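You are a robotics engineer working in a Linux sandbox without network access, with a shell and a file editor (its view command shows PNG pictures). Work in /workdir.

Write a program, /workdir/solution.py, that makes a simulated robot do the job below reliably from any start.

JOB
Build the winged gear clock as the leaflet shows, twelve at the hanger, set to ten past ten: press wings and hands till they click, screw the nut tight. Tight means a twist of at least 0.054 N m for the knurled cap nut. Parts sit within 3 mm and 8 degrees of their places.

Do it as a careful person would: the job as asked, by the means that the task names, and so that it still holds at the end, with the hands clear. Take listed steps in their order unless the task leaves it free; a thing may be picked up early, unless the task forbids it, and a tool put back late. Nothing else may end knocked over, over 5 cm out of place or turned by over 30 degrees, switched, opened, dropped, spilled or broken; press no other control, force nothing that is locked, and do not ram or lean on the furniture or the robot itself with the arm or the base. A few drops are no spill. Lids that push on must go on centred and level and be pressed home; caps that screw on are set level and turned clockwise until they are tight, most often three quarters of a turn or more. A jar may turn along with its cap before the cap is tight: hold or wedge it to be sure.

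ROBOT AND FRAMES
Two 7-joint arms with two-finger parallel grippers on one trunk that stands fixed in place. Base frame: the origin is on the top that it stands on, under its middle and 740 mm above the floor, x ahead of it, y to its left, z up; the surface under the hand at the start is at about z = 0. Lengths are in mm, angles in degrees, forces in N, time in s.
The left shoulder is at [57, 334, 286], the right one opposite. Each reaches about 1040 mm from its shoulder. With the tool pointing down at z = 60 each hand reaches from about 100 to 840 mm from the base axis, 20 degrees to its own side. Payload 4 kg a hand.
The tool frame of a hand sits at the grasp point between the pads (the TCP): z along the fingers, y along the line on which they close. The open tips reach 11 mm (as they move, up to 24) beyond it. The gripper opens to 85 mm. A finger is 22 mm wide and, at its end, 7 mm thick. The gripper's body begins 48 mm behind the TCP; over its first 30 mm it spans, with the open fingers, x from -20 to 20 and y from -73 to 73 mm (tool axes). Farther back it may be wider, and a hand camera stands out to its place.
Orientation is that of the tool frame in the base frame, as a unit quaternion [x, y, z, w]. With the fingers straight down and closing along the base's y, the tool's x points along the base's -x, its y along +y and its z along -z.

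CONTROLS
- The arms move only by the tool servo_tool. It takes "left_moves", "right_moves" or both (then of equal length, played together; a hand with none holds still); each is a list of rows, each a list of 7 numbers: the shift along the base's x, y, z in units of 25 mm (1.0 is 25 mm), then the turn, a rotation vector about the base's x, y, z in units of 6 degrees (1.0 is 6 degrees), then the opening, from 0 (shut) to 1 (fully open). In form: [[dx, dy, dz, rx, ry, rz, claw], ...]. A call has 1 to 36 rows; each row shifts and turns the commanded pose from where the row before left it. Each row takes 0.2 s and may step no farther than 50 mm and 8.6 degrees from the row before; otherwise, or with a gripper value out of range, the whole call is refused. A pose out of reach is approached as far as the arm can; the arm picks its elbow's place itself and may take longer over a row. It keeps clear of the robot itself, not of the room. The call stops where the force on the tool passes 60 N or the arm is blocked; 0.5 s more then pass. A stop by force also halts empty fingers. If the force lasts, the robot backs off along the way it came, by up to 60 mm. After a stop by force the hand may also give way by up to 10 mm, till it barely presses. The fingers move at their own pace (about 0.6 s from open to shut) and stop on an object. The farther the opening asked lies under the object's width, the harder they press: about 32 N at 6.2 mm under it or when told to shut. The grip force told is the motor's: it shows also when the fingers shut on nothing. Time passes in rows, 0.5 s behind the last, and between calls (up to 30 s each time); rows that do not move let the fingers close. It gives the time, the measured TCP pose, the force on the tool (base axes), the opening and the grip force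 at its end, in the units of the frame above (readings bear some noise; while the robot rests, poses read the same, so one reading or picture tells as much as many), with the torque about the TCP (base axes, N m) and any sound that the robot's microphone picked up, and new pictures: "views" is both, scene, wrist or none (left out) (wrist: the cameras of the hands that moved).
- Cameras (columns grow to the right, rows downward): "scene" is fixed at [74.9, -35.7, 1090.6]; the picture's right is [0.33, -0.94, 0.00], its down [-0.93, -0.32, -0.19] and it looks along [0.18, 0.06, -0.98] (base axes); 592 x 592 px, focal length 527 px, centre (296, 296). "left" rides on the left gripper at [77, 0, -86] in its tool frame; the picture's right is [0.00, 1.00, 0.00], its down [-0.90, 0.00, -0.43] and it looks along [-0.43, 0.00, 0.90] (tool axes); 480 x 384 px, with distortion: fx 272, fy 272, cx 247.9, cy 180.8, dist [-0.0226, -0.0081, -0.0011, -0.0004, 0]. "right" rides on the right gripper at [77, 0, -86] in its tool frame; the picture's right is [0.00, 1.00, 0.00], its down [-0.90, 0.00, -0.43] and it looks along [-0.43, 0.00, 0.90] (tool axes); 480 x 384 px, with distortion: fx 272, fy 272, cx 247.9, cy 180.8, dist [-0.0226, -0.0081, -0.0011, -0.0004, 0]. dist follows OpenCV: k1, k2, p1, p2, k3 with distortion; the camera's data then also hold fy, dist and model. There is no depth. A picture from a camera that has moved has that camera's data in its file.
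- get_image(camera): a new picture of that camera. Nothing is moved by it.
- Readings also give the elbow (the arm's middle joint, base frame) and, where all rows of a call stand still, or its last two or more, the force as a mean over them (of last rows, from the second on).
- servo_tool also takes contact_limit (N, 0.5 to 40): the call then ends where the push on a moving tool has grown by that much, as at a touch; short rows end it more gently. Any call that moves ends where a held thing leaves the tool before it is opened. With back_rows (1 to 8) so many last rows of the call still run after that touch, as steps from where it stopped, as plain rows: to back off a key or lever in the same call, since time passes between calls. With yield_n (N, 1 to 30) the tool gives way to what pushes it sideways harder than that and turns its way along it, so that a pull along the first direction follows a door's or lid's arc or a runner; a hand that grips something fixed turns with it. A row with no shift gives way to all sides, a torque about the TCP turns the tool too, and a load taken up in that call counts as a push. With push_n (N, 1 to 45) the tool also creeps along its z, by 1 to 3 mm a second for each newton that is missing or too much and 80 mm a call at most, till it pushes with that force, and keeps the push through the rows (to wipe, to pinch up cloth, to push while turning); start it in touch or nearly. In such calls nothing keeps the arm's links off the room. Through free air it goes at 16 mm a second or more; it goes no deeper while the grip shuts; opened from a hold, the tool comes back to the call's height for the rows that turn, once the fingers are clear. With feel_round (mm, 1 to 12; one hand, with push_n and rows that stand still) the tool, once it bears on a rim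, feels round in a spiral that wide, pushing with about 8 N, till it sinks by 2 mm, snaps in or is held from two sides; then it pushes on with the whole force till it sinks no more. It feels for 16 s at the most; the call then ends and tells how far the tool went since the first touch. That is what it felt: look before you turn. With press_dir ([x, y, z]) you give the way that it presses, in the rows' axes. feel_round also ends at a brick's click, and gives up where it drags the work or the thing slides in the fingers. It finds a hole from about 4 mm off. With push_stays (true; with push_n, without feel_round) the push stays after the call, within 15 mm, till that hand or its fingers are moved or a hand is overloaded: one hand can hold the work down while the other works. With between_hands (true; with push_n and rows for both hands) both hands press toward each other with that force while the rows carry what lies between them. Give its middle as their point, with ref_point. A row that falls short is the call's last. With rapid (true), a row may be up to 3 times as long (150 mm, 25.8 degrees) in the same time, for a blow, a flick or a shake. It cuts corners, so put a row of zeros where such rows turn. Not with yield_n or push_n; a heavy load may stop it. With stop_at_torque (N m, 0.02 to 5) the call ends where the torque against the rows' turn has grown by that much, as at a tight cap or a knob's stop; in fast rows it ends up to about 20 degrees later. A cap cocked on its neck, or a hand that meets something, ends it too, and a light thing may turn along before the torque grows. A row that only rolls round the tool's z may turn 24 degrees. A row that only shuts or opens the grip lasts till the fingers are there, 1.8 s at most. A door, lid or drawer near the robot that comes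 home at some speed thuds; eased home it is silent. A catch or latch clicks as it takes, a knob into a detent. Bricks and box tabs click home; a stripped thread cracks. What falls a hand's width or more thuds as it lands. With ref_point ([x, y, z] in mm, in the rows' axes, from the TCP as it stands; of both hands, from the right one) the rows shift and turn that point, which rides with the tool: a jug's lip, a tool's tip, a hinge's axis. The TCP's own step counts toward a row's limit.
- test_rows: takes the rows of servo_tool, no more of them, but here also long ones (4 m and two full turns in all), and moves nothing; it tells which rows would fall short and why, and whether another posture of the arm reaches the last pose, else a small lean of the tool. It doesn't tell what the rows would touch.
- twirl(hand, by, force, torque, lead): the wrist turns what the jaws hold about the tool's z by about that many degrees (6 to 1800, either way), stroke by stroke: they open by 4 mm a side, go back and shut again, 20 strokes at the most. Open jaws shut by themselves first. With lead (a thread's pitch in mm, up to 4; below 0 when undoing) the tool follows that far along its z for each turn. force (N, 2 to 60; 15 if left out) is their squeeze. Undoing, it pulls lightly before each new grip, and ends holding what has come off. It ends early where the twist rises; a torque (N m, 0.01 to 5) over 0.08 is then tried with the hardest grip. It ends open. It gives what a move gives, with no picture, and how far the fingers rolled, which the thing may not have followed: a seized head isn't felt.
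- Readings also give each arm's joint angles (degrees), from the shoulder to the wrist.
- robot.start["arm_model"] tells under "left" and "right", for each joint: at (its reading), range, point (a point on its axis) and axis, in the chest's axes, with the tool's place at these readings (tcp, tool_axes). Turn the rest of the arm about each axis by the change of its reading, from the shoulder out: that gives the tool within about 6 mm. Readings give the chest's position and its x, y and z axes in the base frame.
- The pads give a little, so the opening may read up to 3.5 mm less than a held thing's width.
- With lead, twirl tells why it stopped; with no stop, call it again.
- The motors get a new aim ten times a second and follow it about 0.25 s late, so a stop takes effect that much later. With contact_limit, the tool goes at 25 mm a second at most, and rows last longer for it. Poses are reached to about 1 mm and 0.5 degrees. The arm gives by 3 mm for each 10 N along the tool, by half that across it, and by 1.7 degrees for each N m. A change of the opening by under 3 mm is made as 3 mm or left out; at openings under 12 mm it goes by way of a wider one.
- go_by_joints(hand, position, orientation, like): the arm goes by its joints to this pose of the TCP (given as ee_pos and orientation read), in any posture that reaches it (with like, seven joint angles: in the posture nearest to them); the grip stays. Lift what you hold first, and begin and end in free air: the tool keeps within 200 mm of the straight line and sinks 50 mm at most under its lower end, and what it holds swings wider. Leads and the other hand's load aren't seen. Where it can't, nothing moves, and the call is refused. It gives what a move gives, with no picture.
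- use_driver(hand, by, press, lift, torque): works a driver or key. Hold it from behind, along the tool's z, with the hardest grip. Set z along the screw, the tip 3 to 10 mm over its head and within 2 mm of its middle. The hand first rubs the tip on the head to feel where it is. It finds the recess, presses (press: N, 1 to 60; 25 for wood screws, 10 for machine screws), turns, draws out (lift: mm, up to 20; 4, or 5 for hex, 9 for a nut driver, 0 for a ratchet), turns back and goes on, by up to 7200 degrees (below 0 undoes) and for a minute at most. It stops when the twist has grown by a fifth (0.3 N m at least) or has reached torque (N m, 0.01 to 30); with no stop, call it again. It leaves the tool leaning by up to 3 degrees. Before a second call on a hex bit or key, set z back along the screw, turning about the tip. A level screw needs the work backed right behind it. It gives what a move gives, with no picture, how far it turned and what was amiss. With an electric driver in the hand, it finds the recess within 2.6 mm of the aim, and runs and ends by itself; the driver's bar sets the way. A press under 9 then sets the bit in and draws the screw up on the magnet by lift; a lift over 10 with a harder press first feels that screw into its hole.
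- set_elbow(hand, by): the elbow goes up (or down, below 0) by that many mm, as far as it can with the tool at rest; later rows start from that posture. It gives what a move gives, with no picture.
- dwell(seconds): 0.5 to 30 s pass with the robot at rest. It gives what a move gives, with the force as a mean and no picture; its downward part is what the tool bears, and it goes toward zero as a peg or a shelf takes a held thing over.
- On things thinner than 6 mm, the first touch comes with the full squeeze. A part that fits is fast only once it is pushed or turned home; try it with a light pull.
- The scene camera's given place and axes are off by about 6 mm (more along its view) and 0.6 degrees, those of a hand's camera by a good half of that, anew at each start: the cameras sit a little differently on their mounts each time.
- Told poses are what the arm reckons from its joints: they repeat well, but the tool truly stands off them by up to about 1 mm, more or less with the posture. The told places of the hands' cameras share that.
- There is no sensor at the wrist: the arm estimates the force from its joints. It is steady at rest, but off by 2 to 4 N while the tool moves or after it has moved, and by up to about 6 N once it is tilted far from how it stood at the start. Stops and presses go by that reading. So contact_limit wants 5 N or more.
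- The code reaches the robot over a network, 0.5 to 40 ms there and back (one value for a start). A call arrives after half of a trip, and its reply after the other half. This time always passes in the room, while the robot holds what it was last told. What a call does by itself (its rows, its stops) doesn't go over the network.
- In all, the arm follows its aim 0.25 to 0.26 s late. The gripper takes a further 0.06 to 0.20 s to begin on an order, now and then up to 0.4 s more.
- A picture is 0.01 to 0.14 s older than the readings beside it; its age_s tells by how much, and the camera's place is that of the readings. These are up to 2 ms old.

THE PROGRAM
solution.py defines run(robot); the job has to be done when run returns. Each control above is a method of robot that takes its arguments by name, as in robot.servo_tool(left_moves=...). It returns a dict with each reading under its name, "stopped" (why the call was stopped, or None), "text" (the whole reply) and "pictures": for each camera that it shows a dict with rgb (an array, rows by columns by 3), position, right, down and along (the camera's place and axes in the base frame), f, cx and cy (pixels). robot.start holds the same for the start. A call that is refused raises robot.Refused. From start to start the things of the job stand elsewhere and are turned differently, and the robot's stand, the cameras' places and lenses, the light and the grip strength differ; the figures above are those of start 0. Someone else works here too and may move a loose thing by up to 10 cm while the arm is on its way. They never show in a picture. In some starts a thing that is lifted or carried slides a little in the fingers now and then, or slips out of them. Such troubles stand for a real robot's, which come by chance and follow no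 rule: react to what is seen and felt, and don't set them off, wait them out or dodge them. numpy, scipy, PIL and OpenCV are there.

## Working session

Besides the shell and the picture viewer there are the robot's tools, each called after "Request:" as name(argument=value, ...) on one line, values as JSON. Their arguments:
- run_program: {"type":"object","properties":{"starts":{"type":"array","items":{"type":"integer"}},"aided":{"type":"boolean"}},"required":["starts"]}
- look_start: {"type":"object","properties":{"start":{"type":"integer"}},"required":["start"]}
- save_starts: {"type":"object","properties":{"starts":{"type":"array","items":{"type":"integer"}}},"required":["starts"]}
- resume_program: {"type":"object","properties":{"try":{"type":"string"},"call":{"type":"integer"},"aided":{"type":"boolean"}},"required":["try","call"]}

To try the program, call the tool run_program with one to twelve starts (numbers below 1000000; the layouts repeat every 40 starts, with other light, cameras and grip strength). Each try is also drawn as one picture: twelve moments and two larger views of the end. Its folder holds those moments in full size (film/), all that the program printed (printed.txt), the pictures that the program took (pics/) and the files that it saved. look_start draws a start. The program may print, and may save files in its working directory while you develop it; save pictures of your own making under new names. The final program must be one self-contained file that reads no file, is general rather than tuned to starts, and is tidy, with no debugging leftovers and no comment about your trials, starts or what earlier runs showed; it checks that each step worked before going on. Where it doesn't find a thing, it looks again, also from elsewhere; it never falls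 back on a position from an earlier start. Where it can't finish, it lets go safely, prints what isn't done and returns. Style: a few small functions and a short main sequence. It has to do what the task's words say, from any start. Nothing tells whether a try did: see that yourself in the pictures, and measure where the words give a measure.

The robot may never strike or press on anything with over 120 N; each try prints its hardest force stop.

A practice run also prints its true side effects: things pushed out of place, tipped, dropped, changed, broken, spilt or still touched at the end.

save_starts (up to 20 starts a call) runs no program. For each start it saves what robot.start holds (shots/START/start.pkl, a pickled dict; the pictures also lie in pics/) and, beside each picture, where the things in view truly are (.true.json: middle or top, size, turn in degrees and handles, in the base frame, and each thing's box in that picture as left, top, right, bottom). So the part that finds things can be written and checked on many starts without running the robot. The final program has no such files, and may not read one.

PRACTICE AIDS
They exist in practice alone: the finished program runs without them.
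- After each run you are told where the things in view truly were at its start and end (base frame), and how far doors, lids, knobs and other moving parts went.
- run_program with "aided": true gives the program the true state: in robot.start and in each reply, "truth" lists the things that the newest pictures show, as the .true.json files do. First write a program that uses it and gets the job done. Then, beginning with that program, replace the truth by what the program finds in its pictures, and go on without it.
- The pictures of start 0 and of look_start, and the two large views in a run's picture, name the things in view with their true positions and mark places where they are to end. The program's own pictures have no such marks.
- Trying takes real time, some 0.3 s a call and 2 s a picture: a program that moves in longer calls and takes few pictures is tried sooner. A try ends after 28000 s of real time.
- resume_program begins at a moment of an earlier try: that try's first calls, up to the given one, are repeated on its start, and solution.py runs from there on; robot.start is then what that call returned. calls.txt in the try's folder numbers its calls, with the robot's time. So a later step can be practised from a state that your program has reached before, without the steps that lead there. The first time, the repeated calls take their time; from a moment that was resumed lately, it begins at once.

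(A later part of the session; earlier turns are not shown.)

Request:
run_program(starts=[4,6,35,16,22,2], aided=true)

```text
start 4: the program ran to its end; ended at 1568 s after 805 calls; force stops 0; side effects: none; picture: runs/014_start4/film.png
truly, at the start (base frame, mm): clock plaque middle [323.0, 76.0, 32.0], turned -48.0 degrees; numeral ring middle [289.0, 479.0, 13.0], turned 104.0 degrees; large brass gear middle [276.0, -331.0, 14.0], turned 141.0 degrees; copper gear middle [187.0, -188.0, 14.0], turned -88.0 degrees; steel gear middle [308.0, -234.0, 14.0], turned -88.0 degrees; verdigris gear middle [190.0, -304.0, 14.0], turned -88.0 degrees; small black gear middle [188.0, -246.0, 14.0], turned -88.0 degrees; hour hand middle [245.0, -207.0, 12.0], turned -178.0 degrees; minute hand middle [421.0, -197.0, 12.0], turned -167.0 degrees; left wing middle [472.0, 403.0, 14.0], turned -82.0 degrees; right wing middle [456.0, 319.0, 14.0], turned -6.0 degrees; knurled cap nut middle [366.0, -318.0, 15.0], turned 100.0 degrees; clock leaflet middle [624.0, 102.0, 133.0], turned -92.0 degrees; gear board middle [288.0, -243.0, 4.0], turned -88.0 degrees; ring board middle [334.0, 383.0, 4.0], turned -96.0 degrees; floral paper pad middle [630.0, -325.0, 6.0], turned -88.0 degrees
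truly, at the end (base frame, mm): clock plaque middle [322.0, 78.0, 32.0], turned -48.0 degrees; numeral ring middle [317.0, 73.0, 23.0], turned -47.0 degrees; large brass gear middle [309.0, 103.0, 28.0], turned -167.0 degrees; copper gear middle [348.0, 62.0, 28.0], turned -48.0 degrees; steel gear middle [290.0, 48.0, 28.0], turned 41.0 degrees; verdigris gear middle [340.0, 99.0, 32.0], turned 47.0 degrees; small black gear middle [311.0, 32.0, 32.0], turned -149.0 degrees; hour hand middle [314.0, 90.0, 43.0], turned 6.0 degrees; minute hand middle [343.0, 61.0, 51.0], turned -112.0 degrees; left wing middle [249.0, 178.0, 24.0], turned -48.0 degrees; right wing middle [416.0, -4.0, 24.0], turned -47.0 degrees; knurled cap nut middle [316.0, 72.0, 62.0], turned -170.0 degrees
1.7  1.4 -0.5] F [-1.9  1.4  2.2]
 777  1349     fit_held #231 0.32 hub [ 1.1  0.2 19.6] turned [-0.3  1.3  5. ] w 17.7 | on seat [-2.4 -0.5  6.9] -6.2 err [-1.1  1.4  0.1] t2/1 y-0
 777  1349     see_plaque #231 0.33 [316.3  72.6   0.2] -47.4  err [-0.1  0.7] -0
 778  1351     move #231 {'contact_limit': 8}  off [-1.4  0.7 -0.1] F [-1.4  0.3  1.5]
 779  1351     fit_held #232 0.35 hub [ 1.1  0.2 18.9] turned [-0.2  0.5 -1.8] w 17.7 | on seat [-1.6 -0.5  9.1] 6.7 err [-1.1  0.4  0.4] t1/1 y0
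 779  1351     see_plaque #232 0.33 [316.2  72.5   0.5] -47.3  err [-0.2  0.6] -0
 781  1354    move #232 {'contact_limit': 6} touch off [-0.6  0.8  3.2] F [-1.6  0.7  1.8]
 782  1354    fit_held #233 0.37 hub [ 1.9  0.4 18.5] turned [-0.2  0.8 -2.8] w 17.7 | on seat [ 0.  -0.1  0.6] 0.9 err [-1.   0.4  1.1] t1/0 y0
 782  1354    see_plaque #233 0.32 [315.9  72.7   0.4] -47.6  err [-0.4  0.7] 0
 785  1359    travel #233 left JOINTS [ 11.3  28.2 -46.9 114.1  27.1  49.2  17.1] off 0.9 at [316.   68.5 145.8] elbow [252.0, 299.0, 659.1]
 788  1364    see_plaque #235 0.37 [315.9  72.8   0. ] -47.7  err [-0.4  0.8] 0
 788  1364    misfit #235 cap nut 0.43 [0.3 0.  1.4] tilt 0.7 yaw -9.4 err [-0.8  0.6  1.4] t1/0 y-0
 788  1364    screw 
 790  1370     travel #235 left JOINTS [ 18.4  30.9 -36.6 118.   28.6  40.1 -11.2] off 0.9 at [316.5  72.2 100.4] elbow [264.3, 269.1, 649.0]
 791  1370     see_plaque #236 0.29 [316.1  72.8   0.1] -47.7  err [-0.3  0.9] 0
 793  1372     move #236 {'contact_limit': 8}  off [ 0.5 -0.3 -0.4] F [-0.8  2.2  1.3]
 794  1373     move #236 shut 17.7
 795  1374     move #236 {'push_n': 8}  off [ 0.3 -0.4 -0.2] F [-3.4  2.4  6.9]
 796  1436     twirl None ['fingers rolled: 930.0', 'strokes: 6'] [316.3, 71.7, 86.1]
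 797  1505     twirl None ['fingers rolled: 900.0', 'strokes: 6'] [315.9, 72.8, 85.5]
 798  1543     twirl the twist at the wrist rose to the torque asked for ['fingers rolled: 312.0', 'strokes: 4'] [315.5, 72.4, 84.0]
 799  1554     twirl the twist at the wrist rose to the torque asked for ['fingers rolled: 2.0', 'strokes: 2'] [315.3, 72.4, 83.8]
 801  1559    travel #236 left JOINTS [ 21.6  24.  -31.7 114.2  17.   46.4  26.9] off 1.3 at [316.2  67.  146.9] elbow [218.1, 274.0, 671.9]
 804  1562    see_plaque #238 0.37 [315.2  72.7   0.1] -47.7  err [-0.1  0.7] 0
 804  1562    misfit #238 cap nut 0.39 [ 0.4  0.2 -3.1] tilt 0.8 yaw -10.0 err [-0.3  0.6  2. ] t1/0 y-0
The clock is built.
 805  1568  drift 152.4 pictures 239 real 2207 cpu 311

start 6: the program ran to its end; ended at 2017 s after 1039 calls; force stops 0; side effects: none; picture: runs/014_start6/film.png
truly, at the start (base frame, mm): clock plaque middle [358.0, -233.0, 32.0], turned -123.0 degrees; numeral ring middle [204.0, 52.0, 13.0], turned -140.0 degrees; large brass gear middle [356.0, -623.0, 14.0], turned -174.0 degrees; copper gear middle [243.0, -437.0, 14.0], turned 154.0 degrees; steel gear middle [341.0, -562.0, 14.0], turned -149.0 degrees; verdigris gear middle [249.0, -625.0, 14.0], turned -131.0 degrees; small black gear middle [227.0, -529.0, 14.0], turned -95.0 degrees; hour hand middle [288.0, -498.0, 12.0], turned 175.0 degrees; minute hand middle [434.0, -486.0, 12.0], turned 140.0 degrees; left wing middle [380.0, 183.0, 14.0], turned 1.0 degrees; right wing middle [431.0, 46.0, 14.0], turned 17.0 degrees; knurled cap nut middle [489.0, -620.0, 7.0], turned 3.0 degrees; ring board middle [338.0, 67.0, 4.0], turned -77.0 degrees; gear board middle [327.0, -537.0, 4.0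], turned -95.0 degrees; clock leaflet middle [628.0, -210.0, 133.0], turned -91.0 degrees; floral paper pad middle [630.0, -625.0, 6.0], turned -88.0 degrees
truly, at the end (base frame, mm): clock plaque middle [355.0, -232.0, 32.0], turned -123.0 degrees; numeral ring middle [349.0, -226.0, 23.0], turned -124.0 degrees; large brass gear middle [376.0, -213.0, 28.0], turned -123.0 degrees; copper gear middle [346.0, -261.0, 28.0], turned 93.0 degrees; steel gear middle [318.0, -207.0, 28.0], turned -34.0 degrees; verdigris gear middle [380.0, -244.0, 32.0], turned -123.0 degrees; small black gear middle [308.0, -232.0, 32.0], turned 117.0 degrees; hour hand middle [365.0, -220.0, 43.0], turned -66.0 degrees; minute hand middle [345.0, -256.0, 51.0], turned 173.0 degrees; left wing middle [435.0, -137.0, 24.0], turned -125.0 degrees; right wing middle [299.0, -343.0, 24.0], turned -122.0 degrees; knurled cap nut middle [348.0, -227.0, 62.0], turned 12.0 degrees; gear board middle [327.0, -537.0, 4.0], turned -95.0 degrees
] seat
1007  1793    move #328 {'contact_limit': 8}  off [-0.3 -0.1 -0.4] F [-0.6  0.6 -0.2]
1008  1794    move #328 shut 17.6
1009  1795   put_on 
1011  1799     fit_held #329 0.35 hub [ 0.3  0.7 19.1] turned [0.2 0.5 4.1] w 17.6 | on seat [-0.5 -0.2 19.2] -4.0 err [ 0.6 -0.3  0.4] t1/1 y-0
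1011  1799     see_plaque #329 0.34 [ 349.6 -227.6    0.2] -123.3  err [ 1.1 -0.6] 1
1012  1801     move #329 {'contact_limit': 8}  off [ 0.3  0.8 -0.7] F [ 1.2 -1.5  0. ]
1013  1801     fit_held #330 0.28 hub [-0.2  0.9 19.2] turned [0.  1.9 4.2] w 17.6 | on seat [-0.4 -0.1  7.7] 0.1 err [ 0.6 -0.3 -0.1] t2/2 y-0
1013  1801     see_plaque #330 0.35 [ 349.4 -227.8    0.2] -123.4  err [ 1.  -0.8] 1
1015  1803    move #330 {'contact_limit': 6} touch off [-0.3  0.1  2.5] F [ 0.4 -1.5  0.4]
1016  1803    fit_held #331 0.31 hub [ 0.1  0.8 18.8] turned [-0.5  2.2 -2.2] w 17.6 | on seat [-0.3 -0.1 -0.1] 6.5 err [ 0.5 -0.5  0.1] t1/0 y-0
1016  1803    see_plaque #331 0.35 [ 349.5 -227.3    0.2] -123.4  err [ 1.  -0.2] 1
1022  1811    see_plaque #333 0.39 [ 349.7 -227.1    0.2] -123.4  err [ 1.2 -0.1] 1
1022  1811    misfit #333 cap nut 0.43 [-0.   0.1  0.9] tilt 0.7 yaw 7.7 err [ 0.8 -0.3  1.1] t1/0 y-0
1022  1811    screw 
1025  1816     see_plaque #334 0.33 [ 349.4 -227.3    0.2] -123.5  err [ 0.9 -0.3] 1
1027  1818     move #334 {'contact_limit': 8}  off [0.5 0.2 0.5] F [-0.1 -0.1 -1.4]
1028  1819     move #334 shut 17.6
1029  1821     move #334 {'push_n': 8}  off [0.5 0.2 0.5] F [-1.9 -0.8  9.3]
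1030  1882     twirl None ['fingers rolled: 910.0', 'strokes: 6'] [348.2, -226.9, 86.3]
1031  1952     twirl None ['fingers rolled: 900.0', 'strokes: 6'] [349.1, -227.6, 84.6]
1032  1990     twirl the twist at the wrist rose to the torque asked for ['fingers rolled: 322.0', 'strokes: 4'] [348.2, -226.6, 83.1]
1033  2002     twirl the twist at the wrist rose to the torque asked for ['fingers rolled: 1.0', 'strokes: 2'] [348.3, -226.5, 83.0]
1037  2012    travel #335 right JOINTS [ 40.1  14.7  26.3 125.8  -9.9  41.1 -52.5] off 1.1 at [ 353.8 -231.1  146. ] elbow [148.0, -264.0, 691.9]
1038  2012    see_plaque #336 0.37 [ 348.9 -227.4   -0. ] -123.3  err [ 1.4 -0.3] -0
1038  2012    misfit #336 cap nut 0.43 [ 0.   0.3 -3.9] tilt 0.4 yaw 8.7 err [ 1.1 -0.6  1.1] t0/0 y-0
1039  2017  travel #336 right JOINTS [ 25.2 -21.6  68.1  93.   19.9  94.9 -26.8] off 0.4 at [ 162.5 -612.   399.6] elbow [-71.0, -401.9, 679.0]
The clock is built.
1039  2017  drift 68.1 pictures 337 real 3074 cpu 427

start 35: the program ran to its end; ended at 3726 s after 2145 calls; force stops 0; side effects: pressed on wally- with the arm or base; picture: runs/014_start35/film.png
truly, at the start (base frame, mm): clock plaque middle [285.0, 77.0, 32.0], turned -136.0 degrees; numeral ring middle [249.0, 482.0, 13.0], turned -79.0 degrees; large brass gear middle [309.0, -323.0, 14.0], turned 130.0 degrees; copper gear middle [193.0, -158.0, 14.0], turned -119.0 degrees; steel gear middle [362.0, -227.0, 14.0], turned 153.0 degrees; verdigris gear middle [218.0, -293.0, 14.0], turned -86.0 degrees; small black gear middle [214.0, -235.0, 14.0], turned -86.0 degrees; hour hand middle [269.0, -195.0, 12.0], turned -176.0 degrees; minute hand middle [422.0, -142.0, 12.0], turned 116.0 degrees; left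 wing middle [460.0, 472.0, 14.0], turned -81.0 degrees; right wing middle [435.0, 348.0, 14.0], turned 34.0 degrees; knurled cap nut middle [487.0, -326.0, 7.0], turned -156.0 degrees; ring board middle [327.0, 415.0, 4.0], turned -97.0 degrees; clock leaflet middle [610.0, 94.0, 133.0], turned -91.0 degrees; ledger paper pad middle [630.0, 560.0, 6.0], turned -93.0 degrees; gear board middle [314.0, -228.0, 4.0], turned -86.0 degrees
truly, at the end (base frame, mm): clock plaque middle [399.0, 28.0, 32.0], turned -136.0 degrees; numeral ring middle [393.0, 35.0, 23.0], turned -132.0 degrees; large brass gear middle [425.0, 42.0, 28.0], turned 164.0 degrees; copper gear middle [384.0, 1.0, 28.0], turned 154.0 degrees; steel gear middle [369.0, 61.0, 28.0], turned -138.0 degrees; verdigris gear middle [420.0, 11.0, 32.0], turned -131.0 degrees; small black gear middle [354.0, 39.0, 32.0], turned 14.0 degrees; hour hand middle [412.0, 36.0, 43.0], turned -85.0 degrees; minute hand middle [385.0, 6.0, 51.0], turned 164.0 degrees; left wing middle [498.0, 101.0, 24.0], turned -140.0 degrees; right wing middle [320.0, -67.0, 24.0], turned -136.0 degrees; knurled cap nut middle [487.0, -326.0, 7.0], turned -156.0 degrees
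8  78.3] elbow [235.2, 602.1, 555.1]
2105  3657      recognise #729 [478. 497.  12.] ['minut 0.22'] missing 0
minute hand: it lay elsewhere
2107  3659   take 
2107  3659    plan #729 left lean -80 hub [11.   0.  23.1] STAGE
2109  3662     travel #729 left JOINTS [-62.4  46.8 -59.1 110.5  50.3  53.9 -82.3] off 0.6 at [427.6 498.7  87.1] elbow [193.0, 602.0, 578.0]
2112  3666     travel #730 left JOINTS [-68.6  59.8 -77.3 110.5  64.3  69.2  -4. ] off 1.0 at [426.1 502.1  87.1] elbow [182.1, 670.1, 503.0]
2115  3671     travel #731 left JOINTS [-59.7  45.9 -54.6 112.1  49.9  49.7 -97.4] off 0.7 at [426.1 493.4  73.3] elbow [204.1, 591.9, 582.8]
2117  3676     STOPPED servo_tool stopped in row 20 (left hand): the arm was blocked (upper arm on something outside); the commanded pose is now the measured one
minute hand: the arm stopped on its way
2119  3678   take 
2119  3678    plan #732 left lean -80 hub [11.   0.  23.1] STAGE
2121  3683     travel #732 left JOINTS [-61.9  46.1 -58.2 111.6  50.8  52.3 -82.8] off 3.3 at [426.4 497.   84.4] elbow [193.9, 598.0, 580.8]
2124  3688     travel #733 left JOINTS [-69.1  61.6 -79.  111.   65.8  70.3  10.1] off 3.5 at [426.  499.8  84. ] elbow [181.0, 676.9, 490.9]
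2127  3693     travel #734 left JOINTS [-58.5  45.2 -53.2 113.1  49.9  48.1 -97.9] off 4.4 at [424.9 489.6  70.3] elbow [207.0, 585.9, 586.1]
2129  3699     STOPPED servo_tool stopped in row 20 (left hand): the arm was blocked (upper arm on something outside); the commanded pose is now the measured one
minute hand: the arm stopped on its way
2131  3700   take 
2131  3700    plan #735 left lean -80 hub [11.   0.  23.1] STAGE
2133  3705     travel #735 left JOINTS [-63.2  47.4 -60.4 111.4  52.2  53.9 -68.7] off 1.6 at [426.3 498.7  85.4] elbow [190.2, 607.1, 575.0]
2136  3710     travel #736 left JOINTS [-68.9  60.7 -78.  110.7  64.8  69.5  10.9] off 1.6 at [426.4 501.   85.4] elbow [180.9, 672.9, 497.1]
2139  3714     travel #737 left JOINTS [-57.8  44.  -51.2 113.1  48.1  46.8 -96. ] off 2.7 at [424.7 490.9  71.6] elbow [207.0, 578.0, 592.0]
2142  3721     STOPPED servo_tool stopped in row 1 (left hand): the arm was blocked (upper arm on something outside); the commanded pose is now the measured one
minute hand: the arm stopped on its way
2145  3726  travel #738 left JOINTS [-58.9  16.2 -82.9  69.5  16.9 107.6 -18.5] off 0.5 at [390.4 329.8 479.7] elbow [108.0, 430.9, 692.0]
Not done: minute hand, cap nut
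2145  3726  drift 148.3 pictures 739 real 4634 cpu 762

start 16: the program ran to its end; ended at 1107 s after 563 calls; force stops 0; side effects: none; picture: runs/014_start16/film.png
truly, at the start (base frame, mm): clock plaque middle [368.0, 134.0, 32.0], turned 174.0 degrees; numeral ring middle [234.0, 407.0, 13.0], turned 116.0 degrees; large brass gear middle [353.0, -341.0, 11.0], turned 169.0 degrees; copper gear middle [279.0, -179.0, 14.0], turned -176.0 degrees; steel gear middle [350.0, -281.0, 14.0], turned 97.0 degrees; verdigris gear middle [249.0, -313.0, 14.0], turned -38.0 degrees; small black gear middle [197.0, -279.0, 14.0], turned -92.0 degrees; hour hand middle [298.0, -114.0, 12.0], turned 11.0 degrees; minute hand middle [416.0, -172.0, 12.0], turned 156.0 degrees; left wing middle [465.0, 484.0, 14.0], turned -109.0 degrees; right wing middle [469.0, 351.0, 14.0], turned -6.0 degrees; knurled cap nut middle [456.0, -339.0, 9.0], turned -148.0 degrees; ring board middle [361.0, 383.0, 4.0], turned -88.0 degrees; clock leaflet middle [629.0, 76.0, 133.0], turned -89.0 degrees; gear board middle [320.0, -222.0, 4.0], turned -94.0 degrees; ledger paper pad middle [630.0, 560.0, 6.0], turned -93.0 degrees
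truly, at the end (base frame, mm): clock plaque middle [369.0, 137.0, 32.0], turned 174.0 degrees; numeral ring middle [369.0, 146.0, 23.0], turned 175.0 degrees; large brass gear middle [395.0, 127.0, 28.0], turned -178.0 degrees; copper gear middle [339.0, 132.0, 28.0], turned -41.0 degrees; steel gear middle [373.0, 181.0, 28.0], turned 173.0 degrees; verdigris gear middle [249.0, -313.0, 14.0], turned -38.0 degrees; small black gear middle [197.0, -279.0, 14.0], turned -92.0 degrees; hour hand middle [298.0, -114.0, 12.0], turned 11.0 degrees; minute hand middle [416.0, -172.0, 12.0], turned 156.0 degrees; left wing middle [489.0, 110.0, 24.0], turned 171.0 degrees; right wing middle [355.0, 50.0, 10.0], turned 30.0 degrees; knurled cap nut middle [456.0, -339.0, 9.0], turned -148.0 degrees
23.  53.  12.] ['right 0.23', 'minut 0.12-'] missing 0
right wing: it lay elsewhere
 506  1000   take 
 506  1000    plan #165 NONE
 508  1005     travel #165 left JOINTS [ 65.8  33.5  31.6 113.  -26.5  40.6 -18.1] off 0.5 at [353.   49.   84.9] elbow [162.1, 117.9, 635.0]
 517  1018     travel #168 left JOINTS [ 59.1  36.3  35.9 115.9 -48.5  45.1 -50.4] off 1.0 at [356.3  53.2  71.6] elbow [195.0, 117.0, 623.0]
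 518  1018     recognise #169 [354.  49.  13.] ['right 0.25'] missing 0
 518  1018    confirm #169 left 0.25 [354.5  49.9  12.4] tilt 147 err [0.1 0.2 2.1] t147/154 y-0
 518  1018    plan #169 NONE
right wing: there is no way to take it
 520  1026   take 
 520  1026    plan #169 NONE
 531  1043     travel #172 left JOINTS [ 77.5  40.9  49.3 113.1 -43.4  46.4 -78.3] off 1.3 at [351.9  41.   71.4] elbow [128.0, 58.9, 600.8]
 532  1043     recognise #173 [355.  50.  12.] ['right 0.22'] missing 0
 532  1043    confirm #173 left 0.22 [354.5  49.5  10.5] tilt 161 err [ 0.1 -0.3  0.2] t161/154 y-0
 532  1043    plan #173 NONE
right wing: there is no way to take it
 534  1052   take 
 534  1052    plan #173 NONE
 536  1056     travel #173 left JOINTS [ 62.4  33.   26.3 112.9 -22.2  39.2  -6.9] off 1.0 at [352.3  49.3  82.1] elbow [173.0, 127.9, 637.1]
 545  1068     travel #176 left JOINTS [ 60.9  32.3  40.9 119.2 -49.2  44.8 -60.9] off 0.8 at [360.8  72.7  94. ] elbow [177.1, 134.0, 639.1]
 546  1068     recognise #177 [355.  49.  11.] ['right 0.25'] missing 0
 546  1068    confirm #177 left 0.25 [354.4  49.6  11.3] tilt 158 err [-0.  -0.2  1. ] t158/154 y-0
 546  1068    plan #177 NONE
right wing: there is no way to take it
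 548  1075   take 
 548  1075    plan #177 NONE
 553  1085     travel #178 left JOINTS [ 65.1  33.7  30.6 112.9 -26.   40.4 -18.5] off 0.9 at [352.6  49.   82.6] elbow [164.8, 118.0, 634.1]
 559  1095     travel #180 left JOINTS [ 60.8  35.7  37.6 118.9 -53.6  42.2 -60.3] off 1.2 at [356.5  53.1  69.8] elbow [186.9, 116.1, 625.1]
 560  1095     recognise #181 [354.  50.  11.] ['right 0.25'] missing 0
 560  1095    confirm #181 left 0.25 [354.3  49.7  12. ] tilt 149 err [-0.1 -0.   1.8] t149/154 y-0
 560  1095    plan #181 NONE
right wing: there is no way to take it
 563  1107  travel #181 left JOINTS [ 47.3   3.5  52.7  72.2  -2.9 105.5   5.1] off 0.8 at [389.5 330.4 480.4] elbow [86.0, 313.0, 706.0]
Not done: right wing, black gear, verdigris gear, hour hand, minute hand, cap nut
 563  1107  drift 67.8 pictures 182 real 1356 cpu 290

start 22: the program ran to its end; ended at 825 s after 461 calls; force stops 0; side effects: none; picture: runs/014_start22/film.png
truly, at the start (base frame, mm): clock plaque middle [325.0, -273.0, 32.0], turned -173.0 degrees; numeral ring middle [191.0, 72.0, 13.0], turned -55.0 degrees; large brass gear middle [344.0, -598.0, 14.0], turned -96.0 degrees; copper gear middle [216.0, -461.0, 14.0], turned -72.0 degrees; steel gear middle [359.0, -528.0, 14.0], turned 5.0 degrees; verdigris gear middle [249.0, -578.0, 14.0], turned 101.0 degrees; small black gear middle [230.0, -532.0, 14.0], turned -96.0 degrees; hour hand middle [322.0, -430.0, 7.0], turned -6.0 degrees; minute hand middle [481.0, -505.0, 12.0], turned -44.0 degrees; left wing middle [457.0, 133.0, 11.0], turned 7.0 degrees; right wing middle [390.0, 36.0, 14.0], turned 162.0 degrees; knurled cap nut middle [454.0, -571.0, 15.0], turned 112.0 degrees; clock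 leaflet middle [611.0, -216.0, 133.0], turned -86.0 degrees; gear board middle [330.0, -542.0, 4.0], turned -96.0 degrees; floral paper pad middle [630.0, -625.0, 6.0], turned -88.0 degrees; ring board middle [301.0, 65.0, 4.0], turned -82.0 degrees
truly, at the end (base frame, mm): clock plaque middle [325.0, -273.0, 32.0], turned -173.0 degrees; numeral ring middle [323.0, -265.0, 23.0], turned -173.0 degrees; large brass gear middle [354.0, -278.0, 28.0], turned -110.0 degrees; copper gear middle [297.0, -286.0, 28.0], turned -39.0 degrees; steel gear middle [320.0, -229.0, 28.0], turned 97.0 degrees; verdigris gear middle [249.0, -578.0, 14.0], turned 101.0 degrees; small black gear middle [313.0, -78.0, 6.0], turned -24.0 degrees; hour hand middle [322.0, -430.0, 7.0], turned -6.0 degrees; minute hand middle [481.0, -505.0, 12.0], turned -44.0 degrees; left wing middle [450.0, -271.0, 24.0], turned -171.0 degrees; right wing middle [205.0, -303.0, 24.0], turned -173.0 degrees; knurled cap nut middle [454.0, -571.0, 15.0], turned 112.0 degrees; gear board middle [330.0, -542.0, 4.0], turned -96.0 degrees; clock leaflet middle [611.0, -216.0, 133.0], turned -86.0 degrees
7   7.1] tilt 1 err [-0.8  0.3  1.1] t1/0 y0
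 430   784    plan #132 right lean -0 hub [ 0.   0.  23.1] seat
 432   788    travel #132 right JOINTS [  -3.4   82.1 -103.1  123.1   73.7   95.6  131.3] off 32.8 at [ 296.7 -105.7   82. ] elbow [474.0, -368.1, 349.9]
 434   791    move #133 {'contact_limit': 8}  off [-15.6 -28.4   1.9] F [ 0.1 -0.2  0.1]
black gear: the fingers met something
 436   793   take 
 436   793    plan #133 right lean -0 hub [ 0.   0.  23.1] seat
 438   797     travel #133 right JOINTS [   4.8   97.6 -118.7  122.7   78.7  117.5  175.6] off 22.4 at [299.4 -97.   80.5] elbow [478.0, -309.9, 236.1]
 441   799     travel #134 right JOINTS [   4.8   97.5 -118.7  122.8   78.7  117.5  175.6] off 22.5 at [299.2 -97.   80.7] elbow [478.0, -310.0, 237.0]
 442   799     recognise #135 [312. -77.   7.] ['black 0.39', 'minut 0.30-'] missing 0
 442   799    confirm #135 right 0.39 [311.6 -75.9   5.7] tilt 1 err [-1.4  1.1 -0.3] t1/0 y-0
 442   799    plan #135 right lean -0 hub [-0.  -0.  23.1] seat
 444   803    travel #135 right JOINTS [  -1.5   86.7 -107.   123.3   77.1  100.6  156.5] off 21.4 at [300.9 -95.1  79.3] elbow [478.9, -354.9, 316.1]
 446   806    move #136 {'contact_limit': 8} touch off [-11.1 -18.7   7.6] F [ 0.  -0.5 -0.1]
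black gear: the fingers met something
 448   808   take 
 448   808    plan #136 right lean -0 hub [-0.  -0.  23.1] seat
 450   811     travel #136 right JOINTS [   4.6   98.7 -119.6  123.7   80.2  117.4  175.6] off 19.1 at [299.5 -92.5  78.1] elbow [476.7, -312.2, 227.8]
 453   813     travel #137 right JOINTS [  -1.1   87.5 -107.6  123.9   78.1  101.1  164.8] off 18.6 at [300.2 -92.4  77.9] elbow [480.0, -352.1, 310.1]
 454   813     recognise #138 [311. -76.   5.] ['black 0.40', 'minut 0.23-'] missing 0
 454   813    confirm #138 right 0.40 [311.4 -75.7   5.1] tilt 1 err [-1.6  2.3 -0.9] t1/0 y-0
 454   813    plan #138 right lean -0 hub [ 0.   0.  23.1] seat
 456   818    travel #138 right JOINTS [  -1.9   84.4 -105.   124.8   78.2   97.2  140.8] off 18.3 at [301.1 -91.2  78.9] elbow [476.9, -357.0, 333.0]
 458   821    move #139 {'contact_limit': 8} touch off [-10.1 -15.2   6.8] F [-1.4 -0.7  0.5]
black gear: the fingers met something
 461   825  travel #139 right JOINTS [ -48.3   71.5 -150.5  128.    31.8  115.4  175.1] off 293.3 at [ 228.7 -363.5  258.6] elbow [311.8, -639.0, 422.1]
Not done: black gear, verdigris gear, hour hand, minute hand, cap nut
 461   825  drift 150.5 pictures 140 real 1048 cpu 219

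start 2: the program ran to its end; ended at 1112 s after 632 calls; force stops 0; side effects: none; picture: runs/014_start2/film.png
truly, at the start (base frame, mm): clock plaque middle [230.0, -142.0, 32.0], turned 78.0 degrees; numeral ring middle [152.0, 124.0, 13.0], turned 68.0 degrees; large brass gear middle [279.0, -537.0, 14.0], turned 48.0 degrees; copper gear middle [201.0, -407.0, 14.0], turned -94.0 degrees; steel gear middle [316.0, -452.0, 14.0], turned 180.0 degrees; small black gear middle [196.0, -465.0, 14.0], turned -94.0 degrees; hour hand middle [255.0, -377.0, 12.0], turned -100.0 degrees; minute hand middle [358.0, -374.0, 12.0], turned 14.0 degrees; left wing middle [374.0, 233.0, 12.0], turned -69.0 degrees; right wing middle [384.0, 60.0, 14.0], turned -94.0 degrees; knurled cap nut middle [417.0, -580.0, 15.0], turned 173.0 degrees; clock leaflet middle [570.0, -202.0, 133.0], turned -88.0 degrees; floral paper pad middle [580.0, -575.0, 6.0], turned -88.0 degrees; gear board middle [296.0, -472.0, 4.0], turned -94.0 degrees; ring board middle [299.0, 119.0, 4.0], turned -94.0 degrees
truly, at the end (base frame, mm): clock plaque middle [227.0, -138.0, 32.0], turned 76.0 degrees; numeral ring middle [236.0, -140.0, 23.0], turned 76.0 degrees; large brass gear middle [214.0, -163.0, 28.0], turned 135.0 degrees; copper gear middle [226.0, -108.0, 28.0], turned -77.0 degrees; steel gear middle [270.0, -149.0, 28.0], turned -15.0 degrees; verdigris gear middle [204.0, -564.0, 14.0], turned -121.0 degrees; small black gear middle [196.0, -465.0, 14.0], turned -94.0 degrees; hour hand middle [255.0, -377.0, 12.0], turned -100.0 degrees; minute hand middle [358.0, -374.0, 12.0], turned 14.0 degrees; left wing middle [181.0, -258.0, 19.0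], turned 76.0 degrees; right wing middle [384.0, 60.0, 14.0], turned -94.0 degrees; knurled cap nut middle [417.0, -580.0, 15.0], turned 173.0 degrees; gear board middle [296.0, -472.0, 4.0], turned -94.0 degrees; clock leaflet middle [570.0, -202.0, 133.0], turned -88.0 degrees; ring board middle [299.0, 119.0, 4.0], turned -94.0 degrees
5.1] seat
 603  1077    travel #205 left JOINTS [ 101.3   80.9  101.    56.3  -83.1  112.6 -175.4] off 16.5 at [ 196.6 -242.7  111.5] elbow [-8.9, -80.9, 346.0]
 605  1078    move #206 {'contact_limit': 8}  off [-7.1  2.2 56.8] F [-0.2 -2.  -0.3]
left wing: the fingers met something
 607  1079   take 
 607  1079    plan #206 left lean -16 hub [ 8.   0.  24.1] seat
 609  1082     travel #206 left JOINTS [ 101.9   79.8   94.8   57.5  -78.7  108.  -175.3] off 21.4 at [ 196.5 -242.5   94.9] elbow [-14.0, -78.9, 353.9]
 612  1084     travel #207 left JOINTS [ 101.9   79.6   94.4   57.4  -78.3  107.9 -175.5] off 21.6 at [ 196.6 -242.5   95.4] elbow [-12.7, -79.1, 356.1]
 613  1084     recognise #208 [ 182. -256.   18.] ['left  0.30', 'right 0.14', 'hour  0.14', 'minut 0.17-'] missing 0
 613  1084    confirm #208 left 0.30 [ 182.6 -256.    17.5] tilt 21 err [ 0.2  0.5 -1.3] t21/21 y-0
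 613  1084    plan #208 left lean -16 hub [ 8.   0.  24.1] seat
 615  1091    travel #208 left JOINTS [ 101.8   80.1   96.    57.5  -79.5  108.9 -175.2] off 13.7 at [ 196.5 -242.2   97.6] elbow [-12.9, -79.0, 352.2]
 617  1094    move #209 {'contact_limit': 8}  off [-8.  11.4 -3.4] F [-0.2 -2.5 -0.8]
left wing: the fingers met something
 619  1096   take 
 619  1096    plan #209 left lean -16 hub [ 8.  -0.  22.1] seat
 621  1099     travel #209 left JOINTS [ 101.4   80.2   95.7   57.7  -80.1  110.6 -175.2] off 23.9 at [ 192.  -235.7   96.3] elbow [-9.9, -80.1, 350.9]
 624  1101     travel #210 left JOINTS [ 101.4   80.    95.4   57.6  -79.8  110.4 -175.3] off 23.5 at [ 191.6 -235.9   96.3] elbow [-9.9, -80.1, 352.2]
 625  1101     recognise #211 [ 182. -256.   19.] ['left  0.32', 'right 0.14-', 'black 0.13-', 'hour  0.17-', 'minut 0.15-', 'cap n 0.17'] missing 0
 625  1101    confirm #211 left 0.32 [ 181.6 -256.3   19.2] tilt 21 err [0.2 1.2 0.5] t21/21 y-1
 625  1101    plan #211 left lean -16 hub [ 8.  -0.  22.1] seat
 627  1108    travel #211 left JOINTS [ 101.4   81.8   99.8   58.5  -83.4  113.  -174.8] off 20.8 at [ 192.6 -233.8   98.3] elbow [-10.0, -82.1, 340.0]
 629  1109    move #212 {'contact_limit': 8}  off [-6.7 13.  46.4] F [ 0.2 -1.5 -0.4]
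left wing: the fingers met something
 632  1112  travel #212 left JOINTS [ 100.9   82.6  103.9   57.8  -86.3  116.1 -174.9] off 702.1 at [ 193.2 -233.1  109.4] elbow [-6.1, -83.0, 333.9]
Not done: left wing, right wing, black gear, verdigris gear, hour hand, minute hand, cap nut
 632  1112  drift 145.2 pictures 213 real 1575 cpu 320
```

```bash
cd /workdir; cat > cond.sh <<'E'
#!/bin/bash
# cond.sh RUN : events that are out of the ordinary
grep -v "travel #\|see_plaque #[0-9]* 0\.[1-9][0-9] \[[^M]*$\|fit_held\|  take $\|put_on $\|move #\|recognise\|plan #\|see_ring" /workdir/runs/$1*/printed.txt | cut -c1-${2:-170}
E
chmod +x cond.sh; ./cond.sh 014_start4
```

```text
  29    76  adjust #11 right [-2.  -1.2  8.7] [0.4 0.  0. ] [0.49, 0.46, 0.49, 0.5]
  38   102  adjust #15 left [-5.   0.  -4.6] [ 0.  -0.2 -0.1] [0.51, 0.48, 0.51, 0.48]
 106   288  install =========== steel gear
 112   301    confirm #39 left 0.32 [ 307.5 -233.7   15.6] tilt 0 err [-0.5  0.3  1.6] t0/0 y-0
steel gear: the fingers met something
 124   321    confirm #42 left 0.34 [ 307.2 -234.    15.3] tilt 0 err [-0.8 -0.   1.3] t0/0 y-0
 143   353    misfit #48 steel gear 0.31 [ 0.6 -0.1  1.1] tilt 1.4 yaw -2.1 err [-0.8 -0.3  1.4] t1/0 y0
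 143   353  install =========== copper gear
 149   365    confirm #50 left 0.49 [ 186.1 -187.5   15.6] tilt 0 err [-0.9  0.5  1.6] t0/0 y-0
 168   399    misfit #56 copper gear 0.46 [0.4 0.3 0.9] tilt 0.9 yaw -0.4 err [-0.4 -0.1  1.3] t1/0 y-0
 168   399  install =========== brass gear
 174   409    confirm #58 left 0.48 [ 275.3 -330.7   15.1] tilt 0 err [-0.7  0.3  1.1] t0/0 y0
 193   440    misfit #64 brass gear 0.43 [0.6 0.1 1.1] tilt 0.5 yaw -0.0 err [-0.6  0.4  1.8] t0/0 y0
 193   440  install =========== numeral ring
 197   450    confirm #66 left 0.00 [288.  479.   14.1] tilt 0 err [-1.  -0.   1.1] t0/0 y-0
 216   482    misfit #72 numeral ring 0.45 [-0.3  1.2 -0.4] tilt 1.1 yaw 0.0 err [-0.5  0.3 -0.2] t1/0 y0
 216   482  install =========== left wing
 222   493    confirm #74 left 0.33 [471.1 402.1  14.2] tilt 0 err [-0.7 -0.5  0.6] t0/0 y0
 259   542    misfit #86 left wing 0.37 [ 2.  -0.   3.4] tilt 6.8 yaw 4.6 err [-0.4 -0.   1.2] t7/6 y1
 259   542    turn_true 
 272   561    misfit #88 left wing 0.31 [ 2.2 -0.3  3.1] tilt 6.3 yaw 0.9 err [ 0.5 -1.   1.4] t6/5 y1
left wing: it is not on its seat
 280   571    confirm #90 left 0.34 [250.7 175.9  24.3] tilt 7 err [ 0.6 -0.6  1.6] t7/5 y1
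 307   608    misfit #99 left wing 0.36 [ 2.2 -0.2  3.2] tilt 6.1 yaw -0.4 err [ 0.3 -0.8  1.3] t6/6 y2
left wing: it is not on its seat
 315   618    confirm #101 left 0.33 [251.1 175.9  23.2] tilt 5 err [-0.  -0.6  0.5] t5/6 y1
 342   660    misfit #110 left wing 0.37 [ 1.7 -0.4  2.6] tilt 6.3 yaw 1.4 err [-0.1 -0.7  0.4] t6/6 y0
 342   660    press 
 348   672     HEARD snap
 355   679    misfit #113 left wing 0.37 [ 1.7 -0.3  0.8] tilt 1.8 yaw 1.2 err [ 0.4 -0.9  0.6] t2/0 y1
 355   679  install =========== right wing
 361   690    confirm #115 left 0.30 [453.8 319.2  13.2] tilt 1 err [-1.7  0.3 -0.3] t1/0 y-1
 375   714     see_plaque #120 0.30 [315.5  70.4   0. ] -47.9 MOVED err [-0.8  0.5] 0
 383   729     see_plaque #124 0.31 [315.7  70.3   0. ] -47.8 MOVED err [-0.7  0.3] 0
 391   744     see_plaque #128 0.32 [315.3  70.5   0. ] -48.0 MOVED err [-1.   0.5] 0
right wing: it could not be lined up
 391   744   set_down 
 403   762    confirm #130 left 0.35 [331.4 -75.2   5.6] tilt 0 err [-1.2  0.5  0. ] t0/0 y-1
 410   775     STOPPED servo_tool stopped in row 5 (left hand): the held thing left the tool; the commanded pose is now the measured one
right wing: the arm stopped on its way
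 412   777   hunt right wing near [344.2 -30.2 109.3]
 428   800    confirm #137 left 0.33 [288.1 -31.4   6.7] tilt 1 err [-0.6  1.2  1.1] t1/0 y-1
 449   828    misfit #143 right wing 0.32 [-0.2 -0.2  2.4] tilt 5.2 yaw -1.1 err [-1.5 -0.2  1.7] t5/0 y-1
 449   828    press 
 456   842     HEARD snap
 463   850    misfit #146 right wing 0.36 [-0.7 -0.3 -0.8] tilt 1.6 yaw -1.2 err [-1.9  0.9 -0.3] t2/0 y-1
 463   850  install =========== black gear
 469   861    confirm #148 left 0.40 [ 187.8 -245.2   15.4] tilt 0 err [-0.2  0.8  1.4] t0/0 y-0
black gear: the fingers met something
 481   880    confirm #151 left 0.41 [ 187.9 -245.4   15.1] tilt 0 err [-1.1  0.6  1.1] t0/0 y-0
 500   911    misfit #157 black gear 0.38 [0.5 0.2 0.8] tilt 1.7 yaw -11.5 err [-0.6  0.3  0.9] t2/0 y-0
 500   911  install =========== verdigris gear
 506   920    confirm #159 left 0.44 [ 248.7 -281.4   15.5] tilt 0 err [-0.3  0.6  1.5] t0/0 y0
verdigris gear: it could not be lined up
 524   944   set_down 
 536   959    confirm #168 left 0.42 [331.6 -52.6   7.8] tilt 1 err [-0.4  0.4  1.8] t1/0 y-0
 555   988    misfit #174 verdigris gear 0.42 [-0.2  0.1  1.2] tilt 1.0 yaw 4.7 err [-1.1  0.1  1.3] t1/0 y-0
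 555   988  install =========== hour hand
 561   997    confirm #176 left 0.45 [ 244.9 -206.4   12.8] tilt 2 err [-0.1  0.4  0.8] t2/0 y-0
 580  1028    misfit #182 hour hand 0.32 [ 0.1 -0.8  3.3] tilt 3.5 yaw 9.9 err [-0.4 -0.2  1.7] t4/0 y-0
 580  1028    turn_true 
 591  1046    misfit #184 hour hand 0.34 [-0.1 -0.6  3.2] tilt 3.6 yaw -0.7 err [-0.4 -0.4  1.5] t4/0 y0
 591  1046    press 
 596  1056     HEARD snap
 602  1064    misfit #187 hour hand 0.30 [-0.1 -0.2  1.2] tilt 4.0 yaw -1.4 err [-0.8  0.1  0.6] t4/0 y-0
 602  1064  install =========== minute hand
 608  1074    confirm #189 left 0.44 [ 420.3 -197.4   13.4] tilt 1 err [-0.6 -0.6  1.4] t1/0 y0
minute hand: the fingers met something
 620  1091    confirm #192 left 0.43 [ 420.3 -197.3   13.2] tilt 0 err [-0.6 -0.5  1.2] t0/0 y0
minute hand: the fingers met something
 632  1110    confirm #195 left 0.42 [ 420.2 -196.9   13. ] tilt 0 err [-0.7 -0.1  1. ] t0/0 y0
 651  1135    misfit #201 minute hand 0.25 [0.5 0.1 2.9] tilt 4.5 yaw -3.4 err [-0.6  0.4  2.2] t4/5 y1
 651  1135    press 
 656  1142     HEARD snap
 662  1151    misfit #204 minute hand 0.28 [0.3 0.4 0.6] tilt 1.3 yaw -4.3 err [-0.6  0.1  1.3] t1/0 y1
 662  1151    turn_true 
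 672  1168    misfit #206 minute hand 0.26 [0.4 0.3 0.7] tilt 1.7 yaw -4.2 err [-0.9  0.2  1.4] t2/0 y1
 672  1168    turn_true 
 680  1183    misfit #208 minute hand 0.26 [-0.2 -0.   1.2] tilt 3.0 yaw -4.9 err [-1.   0.1  1.4] t3/0 y0
 680  1183    turn_true 
 690  1200    misfit #210 minute hand 0.24 [-0.2  0.1  1.5] tilt 1.0 yaw -4.8 err [-0.9  0.1  1.2] t1/0 y-1
 690  1200    turn_true 
 700  1220    misfit #212 minute hand 0.26 [0.3 0.1 1.7] tilt 3.8 yaw -4.3 err [-0.5  0.7  1.4] t4/0 y-0
 700  1220    turn_true 
 710  1237    misfit #214 minute hand 0.25 [0.2 0.1 1.9] tilt 2.2 yaw -3.9 err [-0.1  0.4  1. ] t2/0 y1
 710  1237  install =========== cap nut
 717  1254    confirm #216 right 0.57 [ 364.9 -318.7   15.9] tilt 0 err [-1.1 -0.7  0.9] t0/0 y0
 724  1264     STOPPED servo_tool stopped in row 9 (right hand): the held thing left the tool; the commanded pose is now the measured one
cap nut: the arm stopped on its way
 726  1266   hunt cap nut near [ 346.  -148.   105.2]
 749  1304    confirm #225 left 0.51 [ 316.6 -162.7   18.1] tilt 92 err [-0.4  0.3  1.1] t92/90 y-0
 755  1316   set_down 
 767  1336    confirm #228 left 0.49 [391.  -62.7   8.3] tilt 0 err [0.  0.3 1.3] t0/0 y0
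 788  1364    misfit #235 cap nut 0.43 [0.3 0.  1.4] tilt 0.7 yaw -9.4 err [-0.8  0.6  1.4] t1/0 y-0
 788  1364    screw 
 796  1436     twirl None ['fingers rolled: 930.0', 'strokes: 6'] [316.3, 71.7, 86.1]
 797  1505     twirl None ['fingers rolled: 900.0', 'strokes: 6'] [315.9, 72.8, 85.5]
 798  1543     twirl the twist at the wrist rose to the torque asked for ['fingers rolled: 312.0', 'strokes: 4'] [315.5, 72.4, 84.0]
 799  1554     twirl the twist at the wrist rose to the torque asked for ['fingers rolled: 2.0', 'strokes: 2'] [315.3, 72.4, 83.8]
 804  1562    misfit #238 cap nut 0.39 [ 0.4  0.2 -3.1] tilt 0.8 yaw -10.0 err [-0.3  0.6  2. ] t1/0 y-0
The clock is built.
 805  1568  drift 152.4 pictures 239 real 2207 cpu 311
```

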